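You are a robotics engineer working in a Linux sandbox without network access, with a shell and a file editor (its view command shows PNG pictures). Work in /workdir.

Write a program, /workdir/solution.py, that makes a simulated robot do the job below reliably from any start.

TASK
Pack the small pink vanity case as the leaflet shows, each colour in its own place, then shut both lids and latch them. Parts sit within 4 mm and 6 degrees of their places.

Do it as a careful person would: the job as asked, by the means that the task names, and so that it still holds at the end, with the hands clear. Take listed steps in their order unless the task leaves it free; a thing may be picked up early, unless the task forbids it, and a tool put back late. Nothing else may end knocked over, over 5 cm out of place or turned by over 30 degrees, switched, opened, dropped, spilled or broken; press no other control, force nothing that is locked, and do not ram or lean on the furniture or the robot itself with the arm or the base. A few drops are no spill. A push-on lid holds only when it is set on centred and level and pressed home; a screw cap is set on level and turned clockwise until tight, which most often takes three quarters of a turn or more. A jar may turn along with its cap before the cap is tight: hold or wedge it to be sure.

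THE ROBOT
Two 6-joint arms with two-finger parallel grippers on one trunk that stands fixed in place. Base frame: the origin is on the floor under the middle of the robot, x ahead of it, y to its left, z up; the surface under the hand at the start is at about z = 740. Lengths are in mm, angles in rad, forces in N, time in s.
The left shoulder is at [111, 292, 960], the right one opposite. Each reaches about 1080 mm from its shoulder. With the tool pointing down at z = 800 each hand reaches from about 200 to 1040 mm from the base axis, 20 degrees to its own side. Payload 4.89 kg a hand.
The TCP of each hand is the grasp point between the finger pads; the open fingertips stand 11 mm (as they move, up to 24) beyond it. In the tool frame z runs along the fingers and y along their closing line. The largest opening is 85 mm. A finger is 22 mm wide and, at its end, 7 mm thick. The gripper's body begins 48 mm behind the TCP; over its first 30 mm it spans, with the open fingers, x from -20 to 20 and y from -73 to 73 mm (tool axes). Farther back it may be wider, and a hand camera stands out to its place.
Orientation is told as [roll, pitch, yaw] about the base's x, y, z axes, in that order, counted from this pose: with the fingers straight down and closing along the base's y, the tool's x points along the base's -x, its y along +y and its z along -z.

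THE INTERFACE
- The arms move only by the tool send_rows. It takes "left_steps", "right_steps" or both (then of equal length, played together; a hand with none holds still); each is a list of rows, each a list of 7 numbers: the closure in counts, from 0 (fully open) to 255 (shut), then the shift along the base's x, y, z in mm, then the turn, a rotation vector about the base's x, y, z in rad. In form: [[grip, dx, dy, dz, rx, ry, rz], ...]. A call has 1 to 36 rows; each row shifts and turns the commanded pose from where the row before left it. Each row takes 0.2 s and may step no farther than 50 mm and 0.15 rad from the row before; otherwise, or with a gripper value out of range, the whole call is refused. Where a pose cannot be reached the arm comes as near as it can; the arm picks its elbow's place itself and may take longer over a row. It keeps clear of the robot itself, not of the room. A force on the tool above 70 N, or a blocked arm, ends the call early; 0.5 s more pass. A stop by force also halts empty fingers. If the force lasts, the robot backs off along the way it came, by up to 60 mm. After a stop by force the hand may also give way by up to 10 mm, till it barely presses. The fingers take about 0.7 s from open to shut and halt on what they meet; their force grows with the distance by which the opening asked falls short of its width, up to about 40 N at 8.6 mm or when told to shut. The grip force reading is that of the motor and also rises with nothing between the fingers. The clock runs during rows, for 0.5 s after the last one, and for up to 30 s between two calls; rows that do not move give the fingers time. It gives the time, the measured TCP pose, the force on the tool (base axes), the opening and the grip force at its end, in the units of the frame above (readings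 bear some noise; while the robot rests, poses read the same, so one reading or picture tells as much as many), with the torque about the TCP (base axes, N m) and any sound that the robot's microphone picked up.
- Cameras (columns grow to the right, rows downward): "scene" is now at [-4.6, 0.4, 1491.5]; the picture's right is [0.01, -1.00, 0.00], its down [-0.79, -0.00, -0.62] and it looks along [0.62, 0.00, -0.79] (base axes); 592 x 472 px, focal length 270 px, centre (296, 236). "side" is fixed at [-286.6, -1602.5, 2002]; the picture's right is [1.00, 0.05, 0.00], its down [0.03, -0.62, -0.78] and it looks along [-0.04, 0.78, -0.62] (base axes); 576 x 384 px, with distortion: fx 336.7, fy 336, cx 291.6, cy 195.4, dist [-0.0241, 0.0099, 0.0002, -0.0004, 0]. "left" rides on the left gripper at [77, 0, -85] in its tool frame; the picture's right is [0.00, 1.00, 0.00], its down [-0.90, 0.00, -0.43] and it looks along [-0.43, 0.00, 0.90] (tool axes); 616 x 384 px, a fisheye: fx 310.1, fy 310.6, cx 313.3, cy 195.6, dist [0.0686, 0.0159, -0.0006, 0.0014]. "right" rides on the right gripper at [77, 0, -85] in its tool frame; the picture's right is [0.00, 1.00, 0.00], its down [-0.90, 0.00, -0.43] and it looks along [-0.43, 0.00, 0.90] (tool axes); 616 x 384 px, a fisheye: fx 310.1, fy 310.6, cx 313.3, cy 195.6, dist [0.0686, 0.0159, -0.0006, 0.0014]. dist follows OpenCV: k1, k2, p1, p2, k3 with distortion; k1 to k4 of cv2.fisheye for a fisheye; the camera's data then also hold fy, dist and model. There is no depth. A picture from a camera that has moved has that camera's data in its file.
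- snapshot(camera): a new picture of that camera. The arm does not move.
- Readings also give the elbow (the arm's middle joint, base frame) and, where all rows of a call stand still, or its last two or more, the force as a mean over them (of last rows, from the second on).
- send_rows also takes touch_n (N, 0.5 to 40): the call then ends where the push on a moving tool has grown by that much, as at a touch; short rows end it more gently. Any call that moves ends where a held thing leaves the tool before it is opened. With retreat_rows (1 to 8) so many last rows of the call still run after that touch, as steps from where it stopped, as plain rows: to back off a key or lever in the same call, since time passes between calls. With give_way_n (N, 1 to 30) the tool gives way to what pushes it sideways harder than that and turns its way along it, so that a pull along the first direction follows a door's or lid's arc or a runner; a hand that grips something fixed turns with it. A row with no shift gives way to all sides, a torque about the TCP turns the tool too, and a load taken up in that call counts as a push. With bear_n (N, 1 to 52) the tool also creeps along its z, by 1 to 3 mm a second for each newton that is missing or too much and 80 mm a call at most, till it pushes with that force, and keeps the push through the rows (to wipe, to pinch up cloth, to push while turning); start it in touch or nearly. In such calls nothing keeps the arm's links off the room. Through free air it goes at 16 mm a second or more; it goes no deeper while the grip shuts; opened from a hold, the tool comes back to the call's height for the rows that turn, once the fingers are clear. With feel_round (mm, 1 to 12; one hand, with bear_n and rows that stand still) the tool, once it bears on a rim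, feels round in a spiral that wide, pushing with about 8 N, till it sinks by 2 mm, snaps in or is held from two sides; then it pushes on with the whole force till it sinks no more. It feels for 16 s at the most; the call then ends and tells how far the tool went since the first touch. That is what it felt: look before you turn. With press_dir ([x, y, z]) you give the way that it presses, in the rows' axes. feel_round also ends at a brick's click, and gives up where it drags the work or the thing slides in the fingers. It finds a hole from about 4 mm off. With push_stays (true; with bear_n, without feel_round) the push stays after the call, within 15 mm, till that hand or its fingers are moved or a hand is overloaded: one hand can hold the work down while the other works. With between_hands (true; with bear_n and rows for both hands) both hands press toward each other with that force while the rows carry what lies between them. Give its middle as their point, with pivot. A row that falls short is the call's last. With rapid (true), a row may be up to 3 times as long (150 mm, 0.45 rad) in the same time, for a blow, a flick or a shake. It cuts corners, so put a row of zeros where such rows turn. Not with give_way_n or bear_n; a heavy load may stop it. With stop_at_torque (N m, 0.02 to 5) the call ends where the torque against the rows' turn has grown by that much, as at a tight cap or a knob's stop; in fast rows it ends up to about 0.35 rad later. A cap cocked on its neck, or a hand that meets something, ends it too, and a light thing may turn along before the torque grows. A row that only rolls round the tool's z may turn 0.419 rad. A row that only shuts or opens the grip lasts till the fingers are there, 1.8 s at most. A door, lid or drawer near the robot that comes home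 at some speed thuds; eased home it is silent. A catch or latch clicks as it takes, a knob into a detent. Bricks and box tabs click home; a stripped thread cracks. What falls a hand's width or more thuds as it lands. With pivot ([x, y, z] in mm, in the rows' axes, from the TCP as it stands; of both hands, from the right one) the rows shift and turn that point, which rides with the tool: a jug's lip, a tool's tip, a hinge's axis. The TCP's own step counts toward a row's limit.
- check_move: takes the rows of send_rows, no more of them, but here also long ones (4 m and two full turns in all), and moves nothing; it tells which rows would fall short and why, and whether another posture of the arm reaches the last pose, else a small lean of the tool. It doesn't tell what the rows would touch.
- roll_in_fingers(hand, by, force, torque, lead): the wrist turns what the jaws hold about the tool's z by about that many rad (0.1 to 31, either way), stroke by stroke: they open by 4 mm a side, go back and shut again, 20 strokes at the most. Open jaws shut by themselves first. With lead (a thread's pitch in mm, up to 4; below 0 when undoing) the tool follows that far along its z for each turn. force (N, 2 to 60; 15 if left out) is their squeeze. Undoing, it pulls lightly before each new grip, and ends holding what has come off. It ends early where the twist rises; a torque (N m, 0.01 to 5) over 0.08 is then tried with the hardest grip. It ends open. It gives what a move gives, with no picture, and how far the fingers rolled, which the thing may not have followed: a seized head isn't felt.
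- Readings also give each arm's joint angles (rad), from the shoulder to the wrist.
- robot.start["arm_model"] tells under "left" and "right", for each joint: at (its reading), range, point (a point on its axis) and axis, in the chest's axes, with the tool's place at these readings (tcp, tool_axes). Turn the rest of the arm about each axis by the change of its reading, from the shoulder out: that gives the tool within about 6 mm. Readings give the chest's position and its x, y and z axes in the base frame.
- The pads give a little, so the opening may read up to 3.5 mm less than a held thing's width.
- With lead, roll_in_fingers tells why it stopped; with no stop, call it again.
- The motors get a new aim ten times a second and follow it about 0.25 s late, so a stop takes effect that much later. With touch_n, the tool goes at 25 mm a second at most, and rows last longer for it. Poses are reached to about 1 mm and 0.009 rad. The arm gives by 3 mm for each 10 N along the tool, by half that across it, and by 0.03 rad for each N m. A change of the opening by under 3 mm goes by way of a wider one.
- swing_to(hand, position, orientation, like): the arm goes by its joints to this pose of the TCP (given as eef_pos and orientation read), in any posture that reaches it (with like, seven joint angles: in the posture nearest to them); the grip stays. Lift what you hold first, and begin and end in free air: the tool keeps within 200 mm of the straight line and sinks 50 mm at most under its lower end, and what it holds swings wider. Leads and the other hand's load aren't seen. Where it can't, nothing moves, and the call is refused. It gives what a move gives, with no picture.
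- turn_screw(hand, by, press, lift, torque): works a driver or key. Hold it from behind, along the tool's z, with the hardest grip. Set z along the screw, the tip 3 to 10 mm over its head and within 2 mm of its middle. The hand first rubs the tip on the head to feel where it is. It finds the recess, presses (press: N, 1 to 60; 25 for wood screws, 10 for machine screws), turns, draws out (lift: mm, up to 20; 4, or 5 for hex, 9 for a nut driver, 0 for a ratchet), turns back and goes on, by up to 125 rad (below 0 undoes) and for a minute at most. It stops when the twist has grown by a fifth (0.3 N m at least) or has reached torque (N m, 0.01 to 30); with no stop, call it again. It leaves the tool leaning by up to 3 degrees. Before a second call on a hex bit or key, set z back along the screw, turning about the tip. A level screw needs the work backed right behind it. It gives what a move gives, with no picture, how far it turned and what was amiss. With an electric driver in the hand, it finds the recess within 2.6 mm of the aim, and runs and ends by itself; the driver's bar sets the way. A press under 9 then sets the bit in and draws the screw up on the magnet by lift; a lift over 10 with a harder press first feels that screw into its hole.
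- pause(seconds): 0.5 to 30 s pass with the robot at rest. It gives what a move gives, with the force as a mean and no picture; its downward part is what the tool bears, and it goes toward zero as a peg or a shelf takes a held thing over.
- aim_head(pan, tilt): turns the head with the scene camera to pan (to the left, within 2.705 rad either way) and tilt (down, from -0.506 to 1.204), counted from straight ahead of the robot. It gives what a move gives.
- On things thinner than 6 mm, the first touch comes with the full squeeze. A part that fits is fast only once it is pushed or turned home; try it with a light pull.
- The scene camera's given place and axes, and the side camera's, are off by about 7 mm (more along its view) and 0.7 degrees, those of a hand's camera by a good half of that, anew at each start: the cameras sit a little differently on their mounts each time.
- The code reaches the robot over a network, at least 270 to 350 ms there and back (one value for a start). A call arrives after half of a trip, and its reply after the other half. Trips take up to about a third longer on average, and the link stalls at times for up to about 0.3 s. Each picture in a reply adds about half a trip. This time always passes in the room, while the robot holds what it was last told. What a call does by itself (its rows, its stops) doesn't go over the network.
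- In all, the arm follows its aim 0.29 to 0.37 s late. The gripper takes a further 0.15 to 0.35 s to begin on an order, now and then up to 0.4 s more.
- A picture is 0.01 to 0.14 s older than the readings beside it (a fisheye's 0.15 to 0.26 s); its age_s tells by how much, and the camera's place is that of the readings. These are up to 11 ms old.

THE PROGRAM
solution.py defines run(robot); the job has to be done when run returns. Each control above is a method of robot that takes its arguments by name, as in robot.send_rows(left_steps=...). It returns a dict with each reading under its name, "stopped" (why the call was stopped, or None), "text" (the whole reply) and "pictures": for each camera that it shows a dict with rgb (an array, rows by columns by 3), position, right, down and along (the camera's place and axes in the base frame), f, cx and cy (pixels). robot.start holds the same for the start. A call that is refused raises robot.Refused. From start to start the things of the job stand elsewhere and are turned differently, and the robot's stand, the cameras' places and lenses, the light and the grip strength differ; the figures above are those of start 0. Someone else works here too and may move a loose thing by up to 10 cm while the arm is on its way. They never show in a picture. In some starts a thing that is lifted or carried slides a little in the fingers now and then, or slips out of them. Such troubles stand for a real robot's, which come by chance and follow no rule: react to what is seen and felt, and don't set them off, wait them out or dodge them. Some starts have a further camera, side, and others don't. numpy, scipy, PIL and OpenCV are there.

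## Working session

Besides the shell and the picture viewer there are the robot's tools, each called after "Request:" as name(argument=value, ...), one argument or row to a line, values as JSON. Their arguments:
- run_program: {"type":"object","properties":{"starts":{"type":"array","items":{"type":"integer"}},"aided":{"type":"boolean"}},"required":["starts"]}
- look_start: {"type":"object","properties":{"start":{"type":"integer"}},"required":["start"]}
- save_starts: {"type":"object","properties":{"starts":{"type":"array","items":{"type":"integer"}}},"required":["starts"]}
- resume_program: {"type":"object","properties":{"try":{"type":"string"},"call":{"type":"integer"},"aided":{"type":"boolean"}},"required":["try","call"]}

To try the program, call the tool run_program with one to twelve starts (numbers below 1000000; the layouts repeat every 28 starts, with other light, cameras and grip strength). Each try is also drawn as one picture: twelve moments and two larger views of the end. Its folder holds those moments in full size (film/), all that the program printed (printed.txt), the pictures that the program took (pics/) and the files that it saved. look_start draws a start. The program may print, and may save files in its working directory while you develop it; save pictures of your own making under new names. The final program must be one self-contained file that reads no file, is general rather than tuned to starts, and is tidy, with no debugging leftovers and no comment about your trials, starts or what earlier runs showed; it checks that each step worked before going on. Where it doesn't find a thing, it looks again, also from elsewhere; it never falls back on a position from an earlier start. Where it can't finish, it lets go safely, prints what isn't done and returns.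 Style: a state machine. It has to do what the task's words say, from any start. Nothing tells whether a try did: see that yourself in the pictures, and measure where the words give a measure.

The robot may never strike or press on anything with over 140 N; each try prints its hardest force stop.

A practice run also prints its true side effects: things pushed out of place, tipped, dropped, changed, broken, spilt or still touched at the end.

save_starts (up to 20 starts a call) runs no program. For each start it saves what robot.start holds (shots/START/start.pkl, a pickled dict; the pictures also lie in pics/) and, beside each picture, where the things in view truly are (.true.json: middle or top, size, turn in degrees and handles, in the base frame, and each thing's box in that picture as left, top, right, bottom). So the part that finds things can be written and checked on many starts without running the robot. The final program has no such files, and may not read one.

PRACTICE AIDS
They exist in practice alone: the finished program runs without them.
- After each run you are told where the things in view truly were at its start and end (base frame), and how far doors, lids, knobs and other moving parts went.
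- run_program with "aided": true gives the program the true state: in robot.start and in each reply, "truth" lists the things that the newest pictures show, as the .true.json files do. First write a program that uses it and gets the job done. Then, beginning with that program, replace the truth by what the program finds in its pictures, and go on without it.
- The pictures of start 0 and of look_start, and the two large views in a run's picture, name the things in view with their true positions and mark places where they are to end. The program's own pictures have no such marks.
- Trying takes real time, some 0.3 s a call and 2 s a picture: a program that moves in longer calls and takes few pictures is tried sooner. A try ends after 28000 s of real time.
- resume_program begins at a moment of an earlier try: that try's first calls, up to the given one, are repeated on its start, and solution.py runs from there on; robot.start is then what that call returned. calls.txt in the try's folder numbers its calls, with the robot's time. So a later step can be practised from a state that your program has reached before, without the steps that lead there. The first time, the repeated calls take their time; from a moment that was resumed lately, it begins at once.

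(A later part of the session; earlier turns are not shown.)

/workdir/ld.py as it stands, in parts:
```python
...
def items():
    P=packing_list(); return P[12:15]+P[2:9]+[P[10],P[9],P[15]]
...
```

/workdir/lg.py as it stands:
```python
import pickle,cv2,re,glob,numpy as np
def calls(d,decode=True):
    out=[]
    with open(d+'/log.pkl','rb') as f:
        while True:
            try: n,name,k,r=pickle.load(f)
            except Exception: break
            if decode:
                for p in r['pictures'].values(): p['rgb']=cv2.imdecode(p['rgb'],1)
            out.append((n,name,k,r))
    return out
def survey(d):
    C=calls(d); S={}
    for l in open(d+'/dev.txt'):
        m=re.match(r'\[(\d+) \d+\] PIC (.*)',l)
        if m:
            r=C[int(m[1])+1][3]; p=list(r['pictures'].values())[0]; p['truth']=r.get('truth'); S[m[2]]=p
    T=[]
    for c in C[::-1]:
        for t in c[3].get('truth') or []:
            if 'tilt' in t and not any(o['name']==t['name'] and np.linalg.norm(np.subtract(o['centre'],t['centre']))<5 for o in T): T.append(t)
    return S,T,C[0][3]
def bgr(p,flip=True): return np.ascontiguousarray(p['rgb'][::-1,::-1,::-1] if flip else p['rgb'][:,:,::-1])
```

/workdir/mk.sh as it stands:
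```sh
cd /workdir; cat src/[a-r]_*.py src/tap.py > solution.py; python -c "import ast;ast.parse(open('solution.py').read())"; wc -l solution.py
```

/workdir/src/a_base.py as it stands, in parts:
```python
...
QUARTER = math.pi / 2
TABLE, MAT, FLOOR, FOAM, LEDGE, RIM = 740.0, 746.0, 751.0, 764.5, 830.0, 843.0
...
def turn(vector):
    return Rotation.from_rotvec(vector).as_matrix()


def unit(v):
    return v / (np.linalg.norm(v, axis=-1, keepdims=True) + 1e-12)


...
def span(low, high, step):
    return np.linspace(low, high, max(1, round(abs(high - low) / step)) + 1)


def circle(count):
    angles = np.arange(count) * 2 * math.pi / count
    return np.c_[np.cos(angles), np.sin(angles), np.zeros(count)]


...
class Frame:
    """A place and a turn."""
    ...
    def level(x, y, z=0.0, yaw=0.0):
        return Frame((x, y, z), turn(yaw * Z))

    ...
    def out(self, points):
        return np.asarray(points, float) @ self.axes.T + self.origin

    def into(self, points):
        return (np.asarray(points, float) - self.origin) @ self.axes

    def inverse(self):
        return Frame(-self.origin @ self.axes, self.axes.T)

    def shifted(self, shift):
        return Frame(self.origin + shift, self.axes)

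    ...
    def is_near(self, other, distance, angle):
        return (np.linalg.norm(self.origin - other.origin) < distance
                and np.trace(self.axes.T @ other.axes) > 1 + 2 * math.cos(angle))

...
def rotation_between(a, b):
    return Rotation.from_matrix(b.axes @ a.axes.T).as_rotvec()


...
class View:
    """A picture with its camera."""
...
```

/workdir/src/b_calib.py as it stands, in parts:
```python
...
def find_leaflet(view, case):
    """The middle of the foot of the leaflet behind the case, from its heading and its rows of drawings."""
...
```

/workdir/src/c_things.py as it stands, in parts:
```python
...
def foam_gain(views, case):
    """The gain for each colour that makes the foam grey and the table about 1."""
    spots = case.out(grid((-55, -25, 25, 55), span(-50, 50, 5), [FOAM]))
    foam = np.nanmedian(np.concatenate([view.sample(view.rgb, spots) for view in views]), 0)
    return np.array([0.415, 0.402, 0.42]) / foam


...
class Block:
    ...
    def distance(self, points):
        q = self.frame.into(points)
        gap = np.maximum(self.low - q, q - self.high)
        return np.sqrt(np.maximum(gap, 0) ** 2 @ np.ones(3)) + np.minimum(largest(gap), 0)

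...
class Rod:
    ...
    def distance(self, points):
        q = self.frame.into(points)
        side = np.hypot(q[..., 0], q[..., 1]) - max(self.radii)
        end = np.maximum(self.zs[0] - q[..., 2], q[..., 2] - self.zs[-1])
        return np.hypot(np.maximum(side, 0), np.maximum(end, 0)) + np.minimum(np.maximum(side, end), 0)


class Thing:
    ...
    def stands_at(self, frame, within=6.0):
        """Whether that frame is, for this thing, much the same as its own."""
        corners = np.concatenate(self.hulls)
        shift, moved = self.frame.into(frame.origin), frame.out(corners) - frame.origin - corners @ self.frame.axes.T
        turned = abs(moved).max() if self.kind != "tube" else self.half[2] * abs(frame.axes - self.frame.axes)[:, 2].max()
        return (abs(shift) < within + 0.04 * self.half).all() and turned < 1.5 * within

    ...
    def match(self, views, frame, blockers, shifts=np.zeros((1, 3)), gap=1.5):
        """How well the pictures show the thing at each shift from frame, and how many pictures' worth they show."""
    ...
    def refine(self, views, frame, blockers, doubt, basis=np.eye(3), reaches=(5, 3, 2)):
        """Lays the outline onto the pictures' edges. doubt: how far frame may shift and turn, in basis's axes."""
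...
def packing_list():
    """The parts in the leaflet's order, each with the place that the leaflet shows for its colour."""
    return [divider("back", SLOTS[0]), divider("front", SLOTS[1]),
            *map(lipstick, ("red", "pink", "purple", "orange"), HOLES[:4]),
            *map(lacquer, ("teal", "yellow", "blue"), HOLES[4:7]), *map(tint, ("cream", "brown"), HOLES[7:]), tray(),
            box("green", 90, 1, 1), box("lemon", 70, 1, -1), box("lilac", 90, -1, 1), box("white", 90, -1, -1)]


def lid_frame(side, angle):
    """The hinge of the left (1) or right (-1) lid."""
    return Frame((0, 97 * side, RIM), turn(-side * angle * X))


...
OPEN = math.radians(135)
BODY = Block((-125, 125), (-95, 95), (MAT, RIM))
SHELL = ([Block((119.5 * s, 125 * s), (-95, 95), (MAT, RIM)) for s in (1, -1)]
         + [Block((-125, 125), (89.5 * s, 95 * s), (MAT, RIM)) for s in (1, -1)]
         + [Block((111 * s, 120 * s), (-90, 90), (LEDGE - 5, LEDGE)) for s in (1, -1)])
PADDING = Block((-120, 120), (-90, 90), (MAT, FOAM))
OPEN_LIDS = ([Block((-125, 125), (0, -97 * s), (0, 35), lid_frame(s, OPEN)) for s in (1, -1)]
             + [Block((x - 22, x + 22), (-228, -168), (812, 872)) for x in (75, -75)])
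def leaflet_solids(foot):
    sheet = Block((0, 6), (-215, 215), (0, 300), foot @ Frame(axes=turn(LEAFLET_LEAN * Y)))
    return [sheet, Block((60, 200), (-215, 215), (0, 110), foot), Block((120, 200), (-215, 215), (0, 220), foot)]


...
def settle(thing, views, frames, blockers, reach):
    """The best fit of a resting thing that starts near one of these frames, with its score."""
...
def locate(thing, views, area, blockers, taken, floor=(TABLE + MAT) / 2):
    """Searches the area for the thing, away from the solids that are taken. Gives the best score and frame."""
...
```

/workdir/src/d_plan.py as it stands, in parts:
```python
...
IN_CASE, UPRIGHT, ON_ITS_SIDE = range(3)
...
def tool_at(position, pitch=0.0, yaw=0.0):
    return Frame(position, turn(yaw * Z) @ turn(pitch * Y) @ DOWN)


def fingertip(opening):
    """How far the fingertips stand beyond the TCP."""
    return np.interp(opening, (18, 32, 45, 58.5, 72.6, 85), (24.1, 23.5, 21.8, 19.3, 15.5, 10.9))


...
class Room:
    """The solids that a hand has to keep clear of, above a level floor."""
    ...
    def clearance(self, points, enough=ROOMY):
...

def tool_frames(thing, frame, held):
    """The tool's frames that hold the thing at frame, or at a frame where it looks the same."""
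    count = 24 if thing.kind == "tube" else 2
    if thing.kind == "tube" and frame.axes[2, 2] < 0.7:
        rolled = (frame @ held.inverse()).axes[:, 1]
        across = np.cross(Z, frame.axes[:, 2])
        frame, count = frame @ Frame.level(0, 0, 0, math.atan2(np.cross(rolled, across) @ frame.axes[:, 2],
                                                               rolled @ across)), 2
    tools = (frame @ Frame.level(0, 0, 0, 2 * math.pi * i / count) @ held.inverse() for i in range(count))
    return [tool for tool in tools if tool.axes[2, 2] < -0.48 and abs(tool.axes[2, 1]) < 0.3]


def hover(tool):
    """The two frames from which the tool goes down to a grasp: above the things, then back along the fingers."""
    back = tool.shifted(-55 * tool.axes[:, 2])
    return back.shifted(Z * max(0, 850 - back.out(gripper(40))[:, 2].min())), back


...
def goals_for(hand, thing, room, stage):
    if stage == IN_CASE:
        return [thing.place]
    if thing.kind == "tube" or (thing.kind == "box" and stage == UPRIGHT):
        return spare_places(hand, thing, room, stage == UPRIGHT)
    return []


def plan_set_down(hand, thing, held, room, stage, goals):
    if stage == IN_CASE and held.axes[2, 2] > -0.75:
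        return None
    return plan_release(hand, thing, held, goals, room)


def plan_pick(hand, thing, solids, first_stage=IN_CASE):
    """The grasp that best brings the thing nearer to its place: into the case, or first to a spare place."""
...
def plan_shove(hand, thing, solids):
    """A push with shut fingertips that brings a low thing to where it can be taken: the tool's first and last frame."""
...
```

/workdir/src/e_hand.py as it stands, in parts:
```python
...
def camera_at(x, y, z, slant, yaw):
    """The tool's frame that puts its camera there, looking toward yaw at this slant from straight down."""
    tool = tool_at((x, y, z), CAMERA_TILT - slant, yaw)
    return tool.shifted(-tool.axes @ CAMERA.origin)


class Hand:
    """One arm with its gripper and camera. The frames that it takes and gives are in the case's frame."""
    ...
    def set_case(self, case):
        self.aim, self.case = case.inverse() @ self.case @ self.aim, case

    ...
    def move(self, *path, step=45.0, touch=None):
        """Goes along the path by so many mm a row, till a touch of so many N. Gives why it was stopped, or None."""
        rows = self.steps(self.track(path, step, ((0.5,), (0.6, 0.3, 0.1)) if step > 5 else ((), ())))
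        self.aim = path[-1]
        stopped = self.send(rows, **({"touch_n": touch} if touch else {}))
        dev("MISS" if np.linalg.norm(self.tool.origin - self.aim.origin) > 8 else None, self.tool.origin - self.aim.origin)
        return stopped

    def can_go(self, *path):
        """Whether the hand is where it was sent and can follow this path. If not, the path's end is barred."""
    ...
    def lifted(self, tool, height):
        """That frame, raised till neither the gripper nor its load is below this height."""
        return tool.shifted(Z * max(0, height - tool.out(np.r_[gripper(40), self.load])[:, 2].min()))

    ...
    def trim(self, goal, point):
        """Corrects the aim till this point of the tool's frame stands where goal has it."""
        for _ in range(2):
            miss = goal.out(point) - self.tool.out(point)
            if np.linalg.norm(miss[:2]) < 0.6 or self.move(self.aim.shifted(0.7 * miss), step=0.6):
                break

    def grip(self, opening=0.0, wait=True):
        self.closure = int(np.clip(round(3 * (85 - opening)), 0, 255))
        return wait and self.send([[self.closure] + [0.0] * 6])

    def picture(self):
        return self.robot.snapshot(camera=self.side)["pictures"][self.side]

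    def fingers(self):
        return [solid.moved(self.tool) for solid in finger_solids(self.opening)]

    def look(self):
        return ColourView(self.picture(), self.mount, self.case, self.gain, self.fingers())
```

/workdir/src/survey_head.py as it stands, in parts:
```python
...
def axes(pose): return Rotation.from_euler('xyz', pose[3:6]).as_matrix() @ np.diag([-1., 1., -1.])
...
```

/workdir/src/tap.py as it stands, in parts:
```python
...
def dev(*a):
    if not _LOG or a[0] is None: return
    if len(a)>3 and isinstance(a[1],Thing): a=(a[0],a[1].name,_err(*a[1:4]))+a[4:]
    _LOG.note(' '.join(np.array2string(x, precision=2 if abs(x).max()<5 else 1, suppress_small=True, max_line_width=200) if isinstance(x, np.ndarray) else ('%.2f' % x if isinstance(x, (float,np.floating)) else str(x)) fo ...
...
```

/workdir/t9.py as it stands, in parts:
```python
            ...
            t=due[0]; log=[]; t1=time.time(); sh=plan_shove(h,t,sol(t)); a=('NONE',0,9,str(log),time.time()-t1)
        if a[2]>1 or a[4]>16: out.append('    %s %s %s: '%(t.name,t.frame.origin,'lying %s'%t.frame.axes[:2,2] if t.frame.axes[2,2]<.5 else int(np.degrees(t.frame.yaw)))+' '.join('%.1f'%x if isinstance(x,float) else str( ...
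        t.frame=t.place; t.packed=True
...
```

```bash
cd /workdir && cat > src/f_job.py <<'E'
# Camera poses (x, y, z, slant, yaw) for the left hand. The right hand takes their mirror images.
CASE_VIEWS = [(70, 100, 1050, 0.44, -1.9), (-70, 100, 1050, 0.44, -1.2), (-50, 0, 1080, 0.25, 0)]
FOAM_VIEWS = CASE_VIEWS + [(-15, 0, 975, 0.15, 0), (0, -30, 1080, 0.2, QUARTER)]
TABLE_VIEWS = {
    "left": [(-20, 200, 1110, 0.35, QUARTER), (-220, 60, 1090, 0.3, 0.6), (-220, 340, 1090, 0.4, 0),
             (50, 330, 1110, 0.35, 0), (130, 480, 1100, 0.3, -0.7), (-60, 500, 1090, 0.4, -QUARTER)],
    "right": [(50, 420, 1090, 0.3, -QUARTER), (30, 460, 1080, 0.4, -0.9), (-170, 350, 1100, 0.4, 0)]}
OTHER_VIEWS = [(40, 230, 1060, 0.4, 2.2), (-150, 200, 1050, 0.45, 0.3), (-40, 420, 1040, 0.5, 0.8),
               (150, 400, 1040, 0.4, -0.2), (100, 520, 1040, 0.5, -2.0)]
WATCH_VIEW = (-150, 400, 1090, 1.05, -1.2)
AREAS = {"left": ((-290, 420), (-130, 680)), "right": ((-290, 300), (-600, -110))}
INSIDE = ((-116, 120), (-88, 92))
TRAVEL_FLOOR = 830.0
ENTRY = {"divider": RIM - FLOOR, "tube": FOAM - FLOOR, "tray": RIM - LEDGE, "box": 20.0}
LIDS = {"left lid": 1, "right lid": -1}
LATCHES = {"back latch": 75, "front latch": -75}
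LATCHED = 915.0


def lid_pusher(side, angle, height=34.0):
    """The tool's frame with its shut fingertips on the lid's outer face, near the free edge."""
    lid = lid_frame(side, angle)
    tool = tool_at((0, 0, 0), -np.clip(angle - 1.3, 0, 1), -side * QUARTER)
    height += 11 * abs(lid.axes[:, 2] @ tool.axes[:, 0])
    return tool.shifted(lid.out((0, -84 * side, height)) - fingertip(0) * tool.axes[:, 2])


class Packer:
    """The state machine. Each state is a method that returns the next state, or None at the end."""

    def __init__(self, robot):
        self.robot = robot
        self.left, self.right = Hand(robot, "left"), Hand(robot, "right")
        self.hand = self.left
        self.things = packing_list()
        self.fixed = [*SHELL, PADDING, *OPEN_LIDS]
        self.to_close = [*LIDS, *LATCHES]
        self.thing = self.grasp = self.held = self.goal = self.target = self.doubted = None
        self.inspected = False
        self.tries = collections.Counter()

    def run(self):
        state = self.find_case
        while state:
            dev("==", state.__name__, self.thing.name if self.thing else "")
            try:
                state = state()
            except self.robot.Refused as refusal:
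                print("The robot refused a move:", refusal)
                state = self.give_up if self.may_try("give up", 1) else None
        undone = [thing.name for thing in self.things if not thing.packed] + self.to_close
        print("Not done: " + ", ".join(undone) if undone else "The case is packed, shut and latched.")

    # ---- what the states share

    def may_try(self, what, most):
        self.tries[what] += 1
        return self.tries[what] <= most

    def due(self):
        """What is left to pack in the leaflet's present step."""
        waiting = [thing for thing in self.things if not thing.packed]
        return [thing for thing in waiting if thing.step == waiting[0].step]

    def loose(self):
        """What the working hand has still to pack."""
        return [thing for thing in self.things if not thing.packed and self.hand_for(thing) is self.hand]

    def hand_for(self, thing):
        return self.right if thing.kind in ("divider", "tray") else self.left

    def solids(self, *without):
        return self.fixed + [solid for thing in self.things if thing.frame and thing not in without
                             for solid in thing.solids()]

    def blockers(self, *without):
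        return [solid for solid in self.solids(*without) if isinstance(solid, Block)]

    def travel(self, goal):
        carried = [self.thing] if self.held else []
        return self.hand.travel(goal, Room(self.solids(*carried), TRAVEL_FLOOR))

    def aim_camera(self, view):
        x, y, z, slant, yaw = view
        self.hand.grip(85, wait=False)
        self.travel(camera_at(x, y * self.hand.outward, z, slant, yaw * self.hand.outward))

    def look_from(self, poses):
        views = []
        for pose in poses:
            self.aim_camera(pose)
            views.append(self.hand.look())
        return views

    def work_with(self, hand):
        """Sends the other hand aside, to where its camera watches the case."""
        if hand is not self.hand:
            self.aim_camera(WATCH_VIEW)
            self.hand = hand

    def survey(self, poses):
        """Looks over the working hand's side of the table, and finds again what is not where it was."""
        views, blockers = self.look_from(poses), [BODY, *OPEN_LIDS]
        loose = [thing for thing in self.loose() if not (thing.frame and BODY.distance(thing.frame.origin) < 5)]
        for thing in loose:
            if thing.frame and thing.match(views, thing.frame, blockers)[0][0] < 0.7 * thing.score:
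                thing.frame = None
        for thing in sorted(loose, key=lambda thing: (thing.telling[1] in ("gold", "white"), thing.kind == "tube")):
            if not thing.frame:
                thing.score, frame = locate(thing, views, AREAS[self.hand.side], blockers, [BODY] + self.solids())
                thing.frame = frame if thing.score > 0.2 else None
                dev("found", thing, self.hand, frame, thing.score)

    def holding(self):
        return max(1.0, self.thing.width - 4.5) < self.hand.opening < self.thing.width + 3

    def hold(self, held):
        """Notes the thing's frame in the tool's, or with None that the fingers are empty."""
        self.held = held
        self.hand.load = held.out(self.thing.surface) if held else np.zeros((0, 3))

    # ---- getting to know the scene

    def find_case(self):
        for hand in (self.left, self.right):
            hand.move(hand.aim.shifted(40 * Z), tool_at((520, 560 * hand.outward, 1100)))
        for head in (None, (0.0, 0.9), (0.25, 0.8), (-0.3, 0.8), (0.0, 1.1)):
            if head:
                self.robot.aim_head(pan=head[0], tilt=head[1])
            view = View(self.robot.snapshot(camera="scene")["pictures"]["scene"])
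            case = find_case(view)
            foot = case and find_leaflet(view, case)
            if foot:
                self.fixed += leaflet_solids(foot)
                for hand in (self.left, self.right):
                    hand.set_case(case)
                return self.calibrate
        print("The case and its leaflet were not found.")
        return None

    def calibrate(self):
        hand, views = self.hand, []
        for x, y, z, slant, yaw in FOAM_VIEWS:
            self.aim_camera((x, y, z, slant, yaw + 0.15 * self.tries[hand]))
            views.append(View(hand.picture()))
        fit = calibrate(views, hand.case)
        if not fit:
            return self.calibrate if self.may_try(hand, 2) else self.give_up
        hand.set_case(fit[0])
        hand.mount, hand.gain = fit[1], foam_gain(views, fit[0])
        self.survey(TABLE_VIEWS[hand.side])
        if not all(thing.frame for thing in self.loose()):
            self.survey(OTHER_VIEWS)
        if hand is self.right:
            return self.choose
        self.work_with(self.right)
        return self.calibrate

    # ---- packing

    def choose(self):
        """Picks the easiest thing of the present step."""
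        due = self.due()
        if not self.inspected and (not due or due[0].kind == "tray"):
            return self.inspect
        if not due:
            return self.shut_lid
        self.work_with(self.hand_for(due[0]))
        self.thing = min(due, key=lambda thing: bool(thing.frame))
        if not self.thing.frame:
            return self.search
        plans = [(plan_pick(self.hand, thing, self.solids(thing)), thing) for thing in due]
        if not any(grasp for grasp, _ in plans):
            return self.make_room
        self.grasp, self.thing = min((plan for plan in plans if plan[0]), key=lambda plan: plan[0].cost)
        return self.approach

    def search(self):
        """Looks for a missing thing on the table, then in the case, then on the table from elsewhere."""
        thing = self.thing
        if not self.may_try((thing, "search"), 6):
            return self.give_up
        thing.frame = None
        self.survey(TABLE_VIEWS[self.hand.side])
        if not thing.frame:
            floor = LEDGE + 2 if thing.kind == "box" else FOAM
            taken = [solid for other in self.things if other.frame and other.kind != "tray" for solid in other.solids()]
            thing.score, frame = locate(thing, self.look_from(CASE_VIEWS), INSIDE, self.blockers(), taken, floor)
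            thing.frame = frame if thing.score > 0.3 else None
            dev("found inside", thing, self.hand, frame, thing.score)
        if not thing.frame:
            self.survey(OTHER_VIEWS)
        return self.choose if thing.frame or self.may_try((thing, "missing"), 1) else self.give_up

    def make_room(self):
        """Where the fingers can't get at a thing, sets its neighbour aside or shoves the thing into the open."""
        hand, thing = self.hand, self.thing
        if not self.may_try((thing.step, "room"), 8):
            return self.give_up
        gaps = {other: Room(other.solids(), 0).clearance(thing.frame.out(thing.surface), 90)
                for other in self.loose() if other.frame and other is not thing}
        near = sorted((other for other in gaps if gaps[other] < 90), key=gaps.get)
        if near and plan_pick(hand, thing, self.solids(thing, *near)):
            for other in sorted(near, key=lambda other: not plan_pick(hand, thing, self.solids(thing, other))):
                self.grasp = plan_pick(hand, other, self.solids(other), UPRIGHT)
                if self.grasp:
                    self.thing = other
                    return self.approach
        low = thing.kind != "divider" and thing.frame.out(thing.surface)[:, 2].max() < MAT + 45
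        shove = low and plan_shove(hand, thing, self.solids(thing))
        if not shove:
            return self.search
        first, last = shove
        above, back = hover(first)
        hand.grip(wait=False)
        self.travel(above)
        if hand.can_go(back, first, last):
            if not hand.move(back, first, step=5, touch=5):
                hand.move(last, step=5, touch=15)
            hand.move(*hover(hand.aim.shifted(-5 * unit(last.origin - first.origin)))[::-1], step=15)
        return self.search

    def approach(self):
        """Goes over the thing, makes sure that it is still there, and brings the fingers down round it."""
        hand, thing, tool = self.hand, self.thing, self.grasp.tool
        if not self.may_try(thing, 10):
            return self.give_up
        above, back = hover(tool)
        hand.grip(self.grasp.opening, wait=False)
        if self.travel(above) or not hand.can_go(back, tool):
            return self.choose
        view = hand.look()
        score, frame = settle(thing, [view], [thing.frame], self.blockers(thing), 0)
        dev("hover", thing, hand, frame, score, frame.origin - thing.frame.origin)
        dev("others", [(o.name[:6], *np.round(np.r_[o.match([view], o.frame, self.blockers(o))] / [o.score, 1], 2).tolist()) for o in self.loose() if o.frame and o is not thing])
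        found_there_again = self.doubted and self.doubted.is_near(thing.frame, 3, math.pi)
        if not (found_there_again or score > 0.2 and thing.stands_at(frame)):
            self.doubted = thing.frame
            return self.search
        self.doubted = None
        if hand.move(back, tool, step=5, touch=5):
            if not hand.tool.is_near(tool, 5, 0.05):
                hand.move(back, above, step=15)
                return self.search
            hand.move(hand.aim.shifted(1.5 * Z), step=3)
        return self.lift

    def lift(self):
        hand, thing, tool = self.hand, self.thing, self.grasp.tool
        hand.grip()
        dev("grip", hand.opening, hand.tool.origin - tool.origin)
        if not self.holding():
            hand.grip(self.grasp.opening)
            hand.move(*hover(tool)[::-1], step=15)
            return self.search
        self.hold(between_pads(tool.inverse() @ thing.frame, hand.tool.inverse() @ thing.frame))
        self.tries["seat"] = self.tries["measure"] = 0
        away = tool.shifted(3 * Z + self.grasp.away)
        up = hand.lifted(away, TRAVEL_FLOOR + 12)
        if hand.move(tool.shifted(3 * Z), away, up, step=20):
            hand.move(away.shifted(Z * max(0, hand.aim.origin[2] - away.origin[2])), up, step=20)
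        return self.carry if self.holding() else self.recover

    def carry(self):
        """Brings the thing over its place, or a spare place, or if neither can be reached over where it was."""
        hand, thing = self.hand, self.thing
        room = Room(self.solids(thing), TABLE)
        self.target, self.goal = thing.frame, thing.frame @ self.held.inverse()
        straight_in = thing in self.due() and self.tries["seat"] < 3
        for stage in (IN_CASE, UPRIGHT, ON_ITS_SIDE)[not straight_in:]:
            plan = plan_set_down(hand, thing, self.held, room, stage, goals_for(hand, thing, room, stage))
            if plan:
                self.goal = plan[1]
                self.target = thing.place if stage == IN_CASE else self.goal @ self.held
                break
        stopped = self.travel(hand.lifted(self.goal, RIM + 22))
        if not self.holding():
            return self.recover
        if stopped or not hand.can_go(self.goal):
            return self.carry if self.may_try((thing, "carry"), 6) else self.give_up
        return self.measure

    def measure(self):
        """Sees with both hands' cameras how the thing sits in the fingers."""
        hand, thing, tool = self.hand, self.thing, self.hand.tool
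        views = [hand.look(), (self.left if hand is self.right else self.right).look()]
        blockers = self.blockers(thing) + hand.fingers()
        frame = thing.refine(views, tool @ self.held, blockers, (6, 1, 8, 0.015, 0.2, 0.015), tool.axes, (8, 5, 3, 2))
        held = between_pads(self.held, tool.inverse() @ frame)
        dev("nominal", thing, hand, tool @ self.held)
        dev("held", thing, hand, tool @ held, np.array([thing.match([view], frame, blockers)[0][0] for view in views]), held.origin - self.held.origin, rotation_between(self.held, held)[1] * 1000, hand.opening)
        slid = not held.is_near(self.held, 7, 0.06)
        self.hold(held)
        if slid and self.may_try("measure", 3):
            return self.carry
        self.goal = min(tool_frames(thing, self.target, held) or [self.goal],
                        key=lambda goal: np.linalg.norm(goal.axes - self.goal.axes))
        return self.seat

    def seat(self):
        """Lowers the thing till it touches; where that is too high up, feels round for its hole."""
        hand, thing, goal = self.hand, self.thing, self.goal
        in_case = self.target is thing.place
        entry = goal.shifted(Z * (6 + (ENTRY[thing.kind] if in_case else 16)))
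        foot = self.held.out(-thing.half[2] * Z)
        hand.move(goal.shifted(Z * (hand.aim.origin - goal.origin)[2]), entry, step=20)
        hand.trim(entry, foot)
        start = hand.aim
        rings = [far * circle(6) for far in ((1.3,), (2.6,), (1.3, 3.9), ())[min(self.tries["seat"], 3)]]
        for offset in np.concatenate([np.zeros((1, 3)), *rings]):
            if not self.holding():
                return self.recover
            top = start.shifted(offset)
            hand.move(top, top.shifted(goal.origin - entry.origin - 6 * Z), step=3, touch=6)
            dev("seat", offset, hand.tool.out(foot) - goal.out(foot))
            if self.holding() and (hand.tool.out(foot) - goal.out(foot))[2] < (7 if in_case else 12):
                return self.release
            hand.move(top, step=10)
        return self.carry if self.may_try("seat", 5) else self.give_up

    def release(self):
        hand, thing = self.hand, self.thing
        thing.frame, thing.packed, self.inspected = self.target, self.target is thing.place, False
        self.hold(None)
        hand.grip(thing.width + thing.slack)
        hand.move(hand.aim.shifted(30 * Z), step=8)
        hand.move(hand.lifted(hand.aim.shifted(30 * Z), RIM + 50))
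        return self.check if thing.packed else self.choose

    def check(self):
        """One look at the thing just packed; in doubt, a closer inspection."""
        thing = self.thing
        self.hand.grip(70)
        return self.choose if self.sits_well(thing, [self.hand.look()]) else self.inspect

    def sits_well(self, thing, views):
        """Whether the pictures show the thing in its place. Notes how well and where they show it."""
        frame = thing.refine(views, thing.place, self.blockers(thing), (10, 10, 0.02, 1e-3, 1e-3, 0.2), reaches=(6, 4, 3, 2))
        thing.score = thing.match(views, frame, self.blockers(thing))[0][0]
        off = thing.place.into(frame.origin)
        dev("sits", thing, self.hand, frame, thing.score, off, len(views))
        if thing.kind == "box":
            return thing.score > 0.3 and frame.is_near(thing.place, 3.0, 0.07)
        return thing.score > 0.15 and thing.stands_at(frame)

    def inspect(self):
        """Looks from several sides at all that is packed and not covered. What is amiss is packed anew."""
        self.work_with(self.left)
        views = self.look_from(CASE_VIEWS)
        covered = any(thing.packed and thing.kind == "tray" for thing in self.things)
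        for thing in self.things:
            if thing.packed and covered == (thing.kind in ("tray", "box")) and not self.sits_well(thing, views):
                thing.score, frame = settle(thing, views, [thing.place], self.blockers(thing), 14)
                dev("AMISS", thing, self.hand, frame, thing.score)
                thing.frame, thing.packed = frame if thing.score > 0.25 else None, False
        self.inspected = True
        return self.choose

    def recover(self):
        """After the thing has left the fingers."""
        dev("DROPPED", self.thing.name, self.hand.tool.origin)
        self.hold(None)
        self.hand.move(self.hand.lifted(self.hand.aim, TRAVEL_FLOOR + 12), step=15)
        self.inspected = False
        return self.search

    # ---- closing the case

    def shut_lid(self):
        """Pushes the lid over along its arc, eases it home, and feels that it lies level."""
        name = self.to_close[0]
        side = LIDS[name]
        self.work_with(self.left if side > 0 else self.right)
        hand, start = self.hand, lid_pusher(side, OPEN, 46)
        hand.grip(wait=False)
        self.travel(start.shifted((0, 45 * side, 10)))
        if not hand.move(start, *(lid_pusher(side, angle) for angle in span(OPEN - 0.15, 0.3, 0.1)), step=8):
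            if not hand.move(*(lid_pusher(side, angle) for angle in (0.2, 0.1, 0.05)), step=1.5, touch=8):
                hand.move(lid_pusher(side, 0, 30), step=0.6, touch=5)
        dev("lid", hand.tool.origin)
        shut = abs(hand.tool.origin[2] - lid_pusher(side, 0).origin[2]) < 2.5
        hand.move(hand.aim.shifted(Z * max(20, 1000 - hand.aim.origin[2])))
        if not shut:
            return self.shut_lid if self.may_try(name, 2) else self.give_up
        self.to_close.remove(name)
        return self.shut_lid if self.to_close[0] in LIDS else self.latch

    def latch(self):
        """Tips the latch over onto the other lid and presses it till it clicks and lies flat."""
        hand, name = self.hand, self.to_close[0]
        start, over, down, home = (tool_at((LATCHES[name], y, LATCHED + rise), 0, QUARTER)
                                   for y, rise in ((-80, 24), (-10, 24), (14, 7), (14, -7)))
        hand.move(start.shifted(60 * Z), start.shifted(15 * Z))
        hand.move(start, over, down, step=5)
        heard = hand.reply["text"]
        touched = hand.move(home, step=1, touch=10 + 6 * self.tries[name])
        clicked = "heard: click" in heard + hand.reply["text"]
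        flat = touched and abs(hand.tool.origin[2] - LATCHED) < 2.5
        dev("latch", hand.tool.origin, clicked)
        hand.move(hand.aim.shifted(85 * Z))
        if not (flat and (clicked or self.tries[name])):
            return self.latch if self.may_try(name, 3) else self.give_up
        self.to_close.remove(name)
        return self.latch if self.to_close else self.clear_away

    # ---- ending

    def give_up(self):
        """Sets down what the hand holds, gently, where it was taken from."""
        hand = self.hand
        if self.held and self.holding():
            goal = self.thing.frame @ self.held.inverse()
            self.travel(hand.lifted(goal, TRAVEL_FLOOR + 12))
            hand.move(goal.shifted(-6 * Z), step=4, touch=6)
            hand.grip(self.thing.width + self.thing.slack)
        self.hold(None)
        hand.move(hand.lifted(hand.aim, TRAVEL_FLOOR + 12), step=15)
        return self.clear_away

    def clear_away(self):
        self.aim_camera(WATCH_VIEW)


def run(robot):
    Packer(robot).run()
E
python - <<'E'
def sub(path, a, b):
    s=open(path).read(); assert s.count(a)==1,(path,a,s.count(a)); open(path,'w').write(s.replace(a,b))
sub('/workdir/src/d_plan.py','''def tool_frames(''','''def between_pads(held, seen):
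    """The hold as seen, but for what the pads don't allow: it only slides along them and turns about their normal."""
    return Frame(seen.origin * (1, 0, 1), turn(rotation_between(held, seen)[1] * Y) @ held.axes)


def tool_frames(''')
E
sh mk.sh; grep -n "heard" runs/015_start40/dev.txt | head; python - <<'E'
from lg import *
C=calls('runs/015_start40',False)
print([c[3]['text'][-200:] for c in C if 'heard' in c[3].get('text','')][1])
E
```

```text
1479 solution.py
325:[355 779] heard: thud
329:[359 793] heard: click
333:[363 806] heard: click
an, tilt: [0.031, 0.932]
heard: click
stopped in row 15 (right hand): the force on the tool changed by as much as was asked; the commanded pose now lies on the row's line, as far along as the tool got
```

```bash
cd /workdir && python - <<'E'
def sub(path, a, b):
    s=open(path).read(); assert s.count(a)==1,(path,a,s.count(a)); open(path,'w').write(s.replace(a,b))
f='/workdir/src/f_job.py'
sub(f,'''        covered = any(thing.packed and thing.kind == "tray" for thing in self.things)
        for thing in self.things:
            if thing.packed and covered == (thing.kind in ("tray", "box")) and not self.sits_well(thing, views):
''','''        packed = [thing for thing in self.things if thing.packed]
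        for thing in packed:
            if LAYER[thing.kind] == LAYER[packed[-1].kind] and not self.sits_well(thing, views):
''')
sub(f,'LIDS = {"left','LAYER = {"divider": 0, "tube": 0, "tray": 1, "box": 2}\nLIDS = {"left')
E
sh mk.sh; cat > sm.py <<'E'
"""compact summary of runs: python sm.py 017 [-v]"""
import sys,glob,re,numpy as np
from lg import calls
def vec(l,key='ERR'):
    m=re.search(key+r' \[([^\]]*)\]',l); return np.array(m[1].split(),float) if m else None
for d in sorted(glob.glob('runs/%s*'%sys.argv[1]),key=lambda d:int(d.split('start')[1])):
    L=open(d+'/dev.txt').read().split('\n'); s=int(d.split('start')[1])
    print('#',d[5:],'L%d'%(s%28),L[-2].split(']')[0]+']',open(d+'/printed.txt').read().strip()[-150:])
    prev=''; first=True; fin={}
    for i,l in enumerate(L):
        if '] ' not in l: 
            if l: print('   ',l[:160])
            continue
        t=l.split('] ',1)[1]; show=False
        if t.startswith('== choose'): first=False
        if t.startswith('=='): show=t.split()[1] in('search','make_room','recover','give_up') or (t.split()[1]=='carry' and prev in('measure','seat','carry')) or (t.split()[1]=='inspect' and prev=='check'); prev=t.split()[1]
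        elif t.startswith('found'):
            e=vec(t); sc=float(t.split()[-1]); show=not first or sc<.3 or (e is not None and (abs(e[:2]).max()>2.5 or abs(e[2])>4))
        elif t.startswith('hover'): show=L[i+2].find('== search')>0 or float(re.search(r'(\d\.\d\d) \[[^\[]*$',t)[1])<.25
        elif t.startswith('held'): e=vec(t); show=(e is not None and (abs(e[:2]).max()>2.2 or abs(e[2])>5)) or '== carry' in L[i+1]
        elif t.startswith('seat'): v=np.array(t.split('[')[-1].strip(']').split(),float); show=abs(v[2])>4.5 or abs(v[:2]).max()>2.5
        elif t.startswith('sits'):
            m=re.search(r'(\d\.\d\d) \[([^\[]*)\] (\d)$',t); off=np.array(m[2].split(),float); e=vec(t); nm=re.match(r'sits (.*?) at',t)[1]
            show=float(m[1])<.22 or np.linalg.norm(off)>4
            if 'box' in nm or nm=='tray': fin[nm[:2]]='%s%s'%(np.round(off[:2],1).tolist(),'' if e is None else '/%s'%np.round(off[:2]-e[:2],0).tolist() if nm!='tray' else '')
        elif t.startswith('STOP'): show='as much as was asked' not in t or prev not in('seat','shut_lid','latch'); t=t[:100]
        elif t.startswith('heard'): show=not(prev=='latch' and 'click' in t)
        elif t.startswith('latch'): show='False' in t
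        elif t.startswith('ends'): a,b=map(float,t.split()[-2:]); show=max(a,b)>.3 and 'lip' in t
        elif t.startswith('cpu'): show=float(t.split()[1])>20
        else: show=t.startswith(('MISS','BARRED','AMISS','DROPPED','shove','Trace'))
        if show: print('  ',l.split(' ')[0][1:],prev if t.startswith(('STOP','heard','MISS')) else '',re.sub(r' +',' ',t).replace('np.float64','')[:175])
    print('   boxes',' '.join(k+v.replace(' ','') for k,v in fin.items()))
E
```

```text
1480 solution.py
```

Request:
run_program(
  starts=[41,44],
  aided=true,
)

```text
start 41: the program ran to its end; ended at 1790 s after 746 calls; force stops 0; side effects: none; picture: runs/017_start41/film.png
truly, at the start (base frame, mm): case divider middle [596.0, -417.0, 776.0], turned -90.0 degrees; case divider middle [634.0, -417.0, 776.0], turned -90.0 degrees; matte lip colour middle [292.0, -106.0, 776.0], turned 1.0 degrees; matte lip colour middle [329.0, 98.0, 782.0], turned -132.0 degrees; matte lip colour middle [400.0, 419.0, 776.0], turned -29.0 degrees; matte lip colour middle [542.0, 396.0, 751.0], turned 6.0 degrees; nail lacquer middle [452.0, 438.0, 776.0], turned 93.0 degrees; nail lacquer middle [510.0, 397.0, 776.0], turned 178.0 degrees; nail lacquer middle [375.0, 330.0, 782.0], turned -10.0 degrees; skin tint middle [697.0, 346.0, 776.0], turned 127.0 degrees; skin tint middle [391.0, 173.0, 782.0], turned 91.0 degrees; small lift-out tray middle [440.0, -472.0, 766.0], turned -72.0 degrees; wispy lash box middle [569.0, 293.0, 756.0], turned 5.0 degrees; cotton pad box middle [747.0, 209.0, 750.0], turned -2.0 degrees; brow palette middle [602.0, 181.0, 756.0], turned 158.0 degrees; hoop earring box middle [478.0, 139.0, 756.0], turned -64.0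 degrees
truly, at the end (base frame, mm): case divider middle [523.0, -94.0, 781.0], turned 90.0 degrees; case divider middle [444.0, -94.0, 781.0], turned 90.0 degrees; matte lip colour middle [563.0, -31.0, 787.0], turned 151.0 degrees; matte lip colour middle [565.0, -73.0, 787.0], turned -131.0 degrees; matte lip colour middle [565.0, -116.0, 787.0], turned -58.0 degrees; matte lip colour middle [564.0, -158.0, 787.0], turned -146.0 degrees; nail lacquer middle [483.0, -37.0, 787.0], turned 168.0 degrees; nail lacquer middle [485.0, -95.0, 787.0], turned 137.0 degrees; nail lacquer middle [483.0, -151.0, 787.0], turned -114.0 degrees; skin tint middle [401.0, -56.0, 787.0], turned 139.0 degrees; skin tint middle [402.0, -135.0, 787.0], turned 136.0 degrees; small lift-out tray middle [483.0, -94.0, 849.0], turned 91.0 degrees; wispy lash box middle [540.0, -53.0, 842.0], turned 90.0 degrees; cotton pad box middle [425.0, -137.0, 842.0], turned 90.0 degrees; brow palette middle [425.0, -52.0, 842.0], turned -90.0 degrees; hoop earring box middle [542.0, -136.0, 842.0], turned -91.0 degrees
The case is packed, shut and latched.

start 44: the program ran to its end; ended at 873 s after 387 calls; force stops 0; side effects: none; picture: runs/017_start44/film.png
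truly, at the start (base frame, mm): case divider middle [596.0, -317.0, 776.0], turned -90.0 degrees; case divider middle [634.0, -317.0, 776.0], turned -90.0 degrees; matte lip colour middle [619.0, 242.0, 782.0], turned 58.0 degrees; matte lip colour middle [512.0, 347.0, 782.0], turned -5.0 degrees; matte lip colour middle [638.0, 401.0, 782.0], turned 129.0 degrees; matte lip colour middle [300.0, 357.0, 776.0], turned 83.0 degrees; nail lacquer middle [389.0, 333.0, 782.0], turned -124.0 degrees; nail lacquer middle [398.0, 543.0, 776.0], turned -97.0 degrees; nail lacquer middle [315.0, 506.0, 776.0], turned 9.0 degrees; skin tint middle [797.0, 445.0, 776.0], turned -104.0 degrees; skin tint middle [409.0, 236.0, 782.0], turned 142.0 degrees; small lift-out tray middle [430.0, -381.0, 766.0], turned 7.0 degrees; wispy lash box middle [567.0, 474.0, 754.0], turned -64.0 degrees; cotton pad box middle [593.0, 346.0, 756.0], turned -90.0 degrees; brow palette middle [812.0, 232.0, 750.0], turned 90.0 degrees; hoop earring box middle [510.0, 236.0, 756.0], turned -76.0 degrees
truly, at the end (base frame, mm): case divider middle [442.0, 7.0, 781.0], turned 90.0 degrees; matte lip colour middle [563.0, 68.0, 787.0], turned -63.0 degrees; matte lip colour middle [563.0, 27.0, 787.0], turned -21.0 degrees; matte lip colour middle [564.0, -15.0, 787.0], turned 114.0 degrees; matte lip colour middle [562.0, -56.0, 787.0], turned -172.0 degrees; nail lacquer middle [482.0, 63.0, 787.0], turned -49.0 degrees; nail lacquer middle [483.0, 7.0, 787.0], turned -142.0 degrees; nail lacquer middle [482.0, -49.0, 787.0], turned 53.0 degrees; skin tint middle [402.0, 46.0, 787.0], turned -120.0 degrees; skin tint middle [401.0, -32.0, 787.0], turned 53.0 degrees; small lift-out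 tray middle [482.0, 7.0, 849.0], turned 90.0 degrees; wispy lash box middle [540.0, 48.0, 842.0], turned -90.0 degrees; cotton pad box middle [426.0, -36.0, 842.0], turned -90.0 degrees; brow palette middle [424.0, 47.0, 842.0], turned 90.0 degrees; hoop earring box middle [540.0, -36.0, 842.0], turned -91.0 degrees; vanity case plain lid middle [483.0, 64.0, 870.0], turned to -0.0 degrees (shut 0.0, open 135.0)
truly, parts that move: vanity case plain lid turns from 0 (shut) to 135 (open) degrees: -0 at the start, -0 to -0 on the way, -0 at the end
The case is packed, shut and latched.
```

```bash
cd /workdir && python sm.py 017 | cut -c1-200 | head -120
```

```text
# 017_start41 L13 [745 1787] The case is packed, shut and latched.
   25  ends orange lip colour 0.74 0.65
   74  seat [0. 0. 0.] [-0.1 0.1 88.1]
   76  seat [1.3 0. 0. ] [ 1.3 0.2 79.3]
   78  seat [0.65 1.13 0. ] [ 0.1 2. 75.1]
   80  seat [-0.65 1.13 0. ] [-0.7 2.9 72.5]
   82  seat [-1.3 0. 0. ] [-2.3 -0. 65.2]
   84  seat [-0.65 -1.13 0. ] [-0.8 -0.6 55.2]
   86  seat [ 0.65 -1.13 0. ] [-0.1 -0.4 28.4]
   87  == carry back divider
   91  held back divider at [ 39. 3.1 889. ] ERR [ -0. -2.9 -21. ] tilt 2.8/32 dyaw 0.1 [0.56 0.14] [-2.2 0. 6.1] -58.00 2.80
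   93  seat [0. 0. 0.] [-0.1 0.2 20.8]
   95  seat [2.6 0. 0. ] [ 1.1 0.8 21.2]
   97  seat [1.3 2.25 0. ] [ 1. 2.2 20.9]
   99  seat [-1.3 2.25 0. ] [-0.2 1.8 20.7]
   101  seat [-2.6 0. 0. ] [-3.2 -0.8 34.6]
   103  seat [-1.3 -2.25 0. ] [-0.4 -2.1 20.9]
   105  seat [ 1.3 -2.25 0. ] [ 0.1 -2.5 20.9]
   106  == carry back divider
   110  held back divider at [ 40.3 2.2 890.5] ERR [ 0.3 -1.8 -27.5] tilt 0.4/33 dyaw -0.2 [0.6 0.12] [-2.05 0. 4.81] -3.22 2.80
   112  seat [0. 0. 0.] [ 0.1 -0.4 16.1]
   114  seat [1.3 0. 0. ] [ 0.7 0.1 15.6]
   116  seat [0.65 1.13 0. ] [ 2.4 1.2 30. ]
   118  seat [-0.65 1.13 0. ] [-0.5 1.1 29.4]
   120  seat [-1.3 0. 0. ] [-2.9 0.3 30. ]
   122  seat [-0.65 -1.13 0. ] [ 0.1 -1.7 15.6]
   124  seat [ 0.65 -1.13 0. ] [ 0.4 -1.6 15.8]
   126  seat [3.9 0. 0. ] [ 2.6 -0. 29.9]
   128  seat [1.95 3.38 0. ] [ 2.6 3.3 29.7]
   130  seat [-1.95 3.38 0. ] [-1.7 3.9 29.9]
   132  seat [-3.9 0. 0. ] [-4.3 -0.5 29.8]
   134  seat [-1.95 -3.38 0. ] [-1.5 -2.3 59.3]
   136  seat [ 1.95 -3.38 0. ] [ 2.2 -3.5 60.6]
   137  == carry back divider
   141  held back divider at [ 111.9 -322.3 900.2] ERR [ -1.1 0.7 -21.8] tilt 10.9/33 dyaw -0.7 [0.34 0.38] [ 0.83 0. -4.99] -183.04 2.80
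   141  == carry back divider
   145  held back divider at [ 111.7 -325.5 910.4] ERR [-1.3 2.5 -6.6] tilt 15.5/22 dyaw 0.1 [0.41 0.46] [ 0.6 -0. -15.4] -266.06 2.80
   145  == carry back divider
   149  held back divider at [ 111.5 -323.5 900.9] ERR [-0.5 2.5 -0.1] tilt 5.4/7 dyaw -0.0 [0.28 0.56] [ 1.4 0. -5.2] -87.42 2.80
   149  == carry back divider
   156  seat [0. 0. 0.] [-0. -0. 5.5]
   172  seat [0. 0. 0.] [ 0.2 0.8 88.2]
   174  seat [1.3 0. 0. ] [ 1.7 -0.9 52. ]
   176  seat [0.65 1.13 0. ] [ 2.4 1.2 77.1]
   178  seat [-0.65 1.13 0. ] [-0. 0.6 73.5]
   180  seat [-1.3 0. 0. ] [-0.6 0.3 69.7]
   182  seat [-0.65 -1.13 0. ] [-0.1 -1.5 65.1]
   184  seat [ 0.65 -1.13 0. ] [ 0.8 -1.8 59.7]
   185  == carry back divider
   189  held back divider at [ 39.8 1.2 888.5] ERR [ -0.2 -3.8 -14.5] tilt 2.5/18 dyaw -0.3 [0.59 0.27] [-0.7 -0. 6.3] -46.79 2.70
   191  seat [0. 0. 0.] [ 0.5 -0.2 52.7]
   193  seat [2.6 0. 0. ] [ 3.5 -0.1 32.5]
   195  seat [1.3 2.25 0. ] [ 0.4 2.8 22. ]
   197  seat [-1.3 2.25 0. ] [-1.8 1.5 35.2]
   199  seat [-2.6 0. 0. ] [-2.2 -0.1 35.7]
   201  seat [-1.3 -2.25 0. ] [-0.3 -2.8 21.7]
   203  seat [ 1.3 -2.25 0. ] [ 1.1 -1.2 21.7]
   204  == carry back divider
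   208  held back divider at [ 38.9 -2.1 890.8] ERR [ -0.1 -8.1 -27.2] tilt 1.0/34 dyaw -0.1 [0.52 0.07] [2. 0. 5.3] -12.34 2.70
   211  seat [0. 0. 0.] [ 0.3 1.2 16.7]
   213  seat [1.3 0. 0. ] [ 0.7 -0.8 16.6]
   215  seat [0.65 1.13 0. ] [ 2.6 1.6 29.7]
   217  seat [-0.65 1.13 0. ] [-0.3 2.8 16.7]
   219  seat [-1.3 0. 0. ] [-1. -0.7 29.7]
   221  seat [-0.65 -1.13 0. ] [ 0.4 -0.6 16.1]
   223  seat [ 0.65 -1.13 0. ] [ 2.1 -0.3 30.2]
   225  seat [3.9 0. 0. ] [ 4.3 0.2 29.8]
   227  seat [1.95 3.38 0. ] [ 2.2 3.8 29.9]
   229  seat [-1.95 3.38 0. ] [-1.1 3.6 30.6]
   231  seat [-3.9 0. 0. ] [-3.6 0.7 30.8]
   233  seat [-1.95 -3.38 0. ] [-1.2 -3.1 30.5]
   235  seat [ 1.95 -3.38 0. ] [ 2. -3.5 30.3]
   236  == carry back divider
   240  held back divider at [ 112.4 -322.2 907.1] ERR [ -0.6 6.8 -10.9] tilt 18.7/29 dyaw -0.6 [0.46 0.45] [ 0.9 0. -11.7] -317.33 2.70
   240  == carry back divider
   244  held back divider at [ 111.8 -331.9 903.6] ERR [-1.2 1.1 0.6] tilt 10.9/12 dyaw 0.2 [0.34 0.57] [ -6.1 0. -10.4] -172.79 2.70
   244  == carry back divider
   330  == make_room orange lip colour
   337 carry heard: thud
   340  held yellow nail lacquer at [-23.9 376. 906.9] ERR [ 2.1 -0. 124.9] tilt 13.7/0 dyaw 0.0 [0.03 0.07] [-0.8 0. -5.5] -246.37 15.30
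   340  == carry yellow nail lacquer
   341 carry STOP stopped in row 1 (left hand): the held thing left the tool; the commanded pose is now the measu
   341  == recover yellow nail lacquer
   341  DROPPED yellow nail lacquer [-24.7 375.8 941.4]
   342  == search yellow nail lacquer
   354  found yellow nail lacquer at [-25.3 375.4 783.2] ERR [ 0.7 -0.6 1.2] tilt 0.2/0 dyaw 0.0 0.63
   364  held orange lip colour at [251.3 558.7 900.7] ERR [ 3.3 -0.3 -0.3] tilt 1.4/2 dyaw 0.0 [0.55 0.29] [-0.51 0. 1.88] -24.27 21.80
   399  held yellow nail lacquer at [ 2.1 1.4 896.5] ERR [ 3.1 -0.6 11.5] tilt 14.2/0 dyaw 0.0 [0.44 0.28] [-2.87 0. 4.56] 248.36 16.30
   399  == carry yellow nail lacquer
   403  held yellow nail lacquer at [ 4.4 1.3 899.1] ERR [ 4.4 0.3 10.1] tilt 6.8/15 dyaw 0.0 [0.16 0.28] [-3.98 -0. 3.22] 119.56 16.30
   403  == carry yellow nail lacquer
   407  held yellow nail lacquer at [ 0.1 1.6 900.6] ERR [ 3.1 -0.4 9.6] tilt 0.4/21 dyaw 0.0 [0.2 0.24] [-0.26 0. 0.69] -4.26 16.30
   409  seat [0. 0. 0.] [ 0.1 0.5 18.6]
   411  seat [1.3 0. 0. ] [-0.1 0.3 18.7]
   413  seat [0.65 1.13 0. ] [ 1.3 0.2 19.3]
   415  seat [-0.65 1.13 0. ] [-0. 1.7 18.5]
   417  seat [-1.3 0. 0. ] [-2.2 0.7 17.8]
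   419  seat [-0.65 -1.13 0. ] [-0.5 -0.8 18.1]
   421  seat [ 0.65 -1.13 0. ] [ 0.5 -1.3 18.7]
   422  == carry yellow nail lacquer
   426  held yellow nail lacquer at [ 1.6 -0.4 901.6] ERR [ 4.6 -0.4 9.6] tilt 0.7/22 dyaw 0.0 [0.2 0.27] [-1.06 0. -0.27] -16.19 16.30
   429  seat [0. 0. 0.] [-0.1 0.3 18.7]
   431  seat [2.6 0. 0. ] [ 3. 0.5 19.8]
   433  seat [1.3 2.25 0. ] [ 2. 1.6 19.5]
   435  seat [-1.3 2.25 0. ] [-0.8 2.5 18.5]
   437  seat [-2.6 0. 0. ] [-2.4 1.6 17.4]
   439  seat [-1.3 -2.25 0. ] [-1.3 -0.4 18.1]
   441  seat [ 1.3 -2.25 0. ] [ 1. -1.1 19.2]
   442  == carry yellow nail lacquer
   446  held yellow nail lacquer at [ 3.8 -1. 900.5] ERR [ 8.8 0. 10.5] tilt 13.1/19 dyaw 0.0 [0.3 0.17] [-3.39 -0. 1.76] 228.79 16.30
   446  == carry yellow nail lacquer
   450  held yellow nail lacquer at [249.5 559.1 899.4] ERR [ 7.5 -0.9 10.4] tilt 2.9/32 dyaw 0.0 [0.14 0.35] [1.36 0. 0.77] 54.52 16.30
   454  seat [0. 0. 0.] [-0.1 -0.1 11.3]
   460  hover yellow nail lacquer at [250.8 561.9 777.1] ERR [37.8 -0.1 22.1] tilt 0.1/90 dyaw 0.0 0.14 [0.77 1.88 1.08]
   460  == search yellow nail lacquer
   472  found yellow nail lacquer at [213.3 561.5 754. ] ERR [ 0.3 -0.5 -1. ] tilt 87.2/90 dyaw 0.0 0.85
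   482  held teal nail lacquer at [ 0. 54.1 904. ] ERR [ 1. -2.9 4. ] tilt 1.2/0 dyaw 0.0 [0.37 0.44] [ 1.68 0. -2.23] -21.56 16.50
   519  held yellow nail lacquer at [-63.4 489.1 900. ] ERR [2.6 0.1 1. ] tilt 0.4/3 dyaw 0.0 [0.5 0.51] [1.03 0. 0.47] -0.71 16.30
   551 carry STOP stopped in row 12 (left hand): the held thing left the tool; the commanded pose is now the meas
   551 carry heard: thud
```

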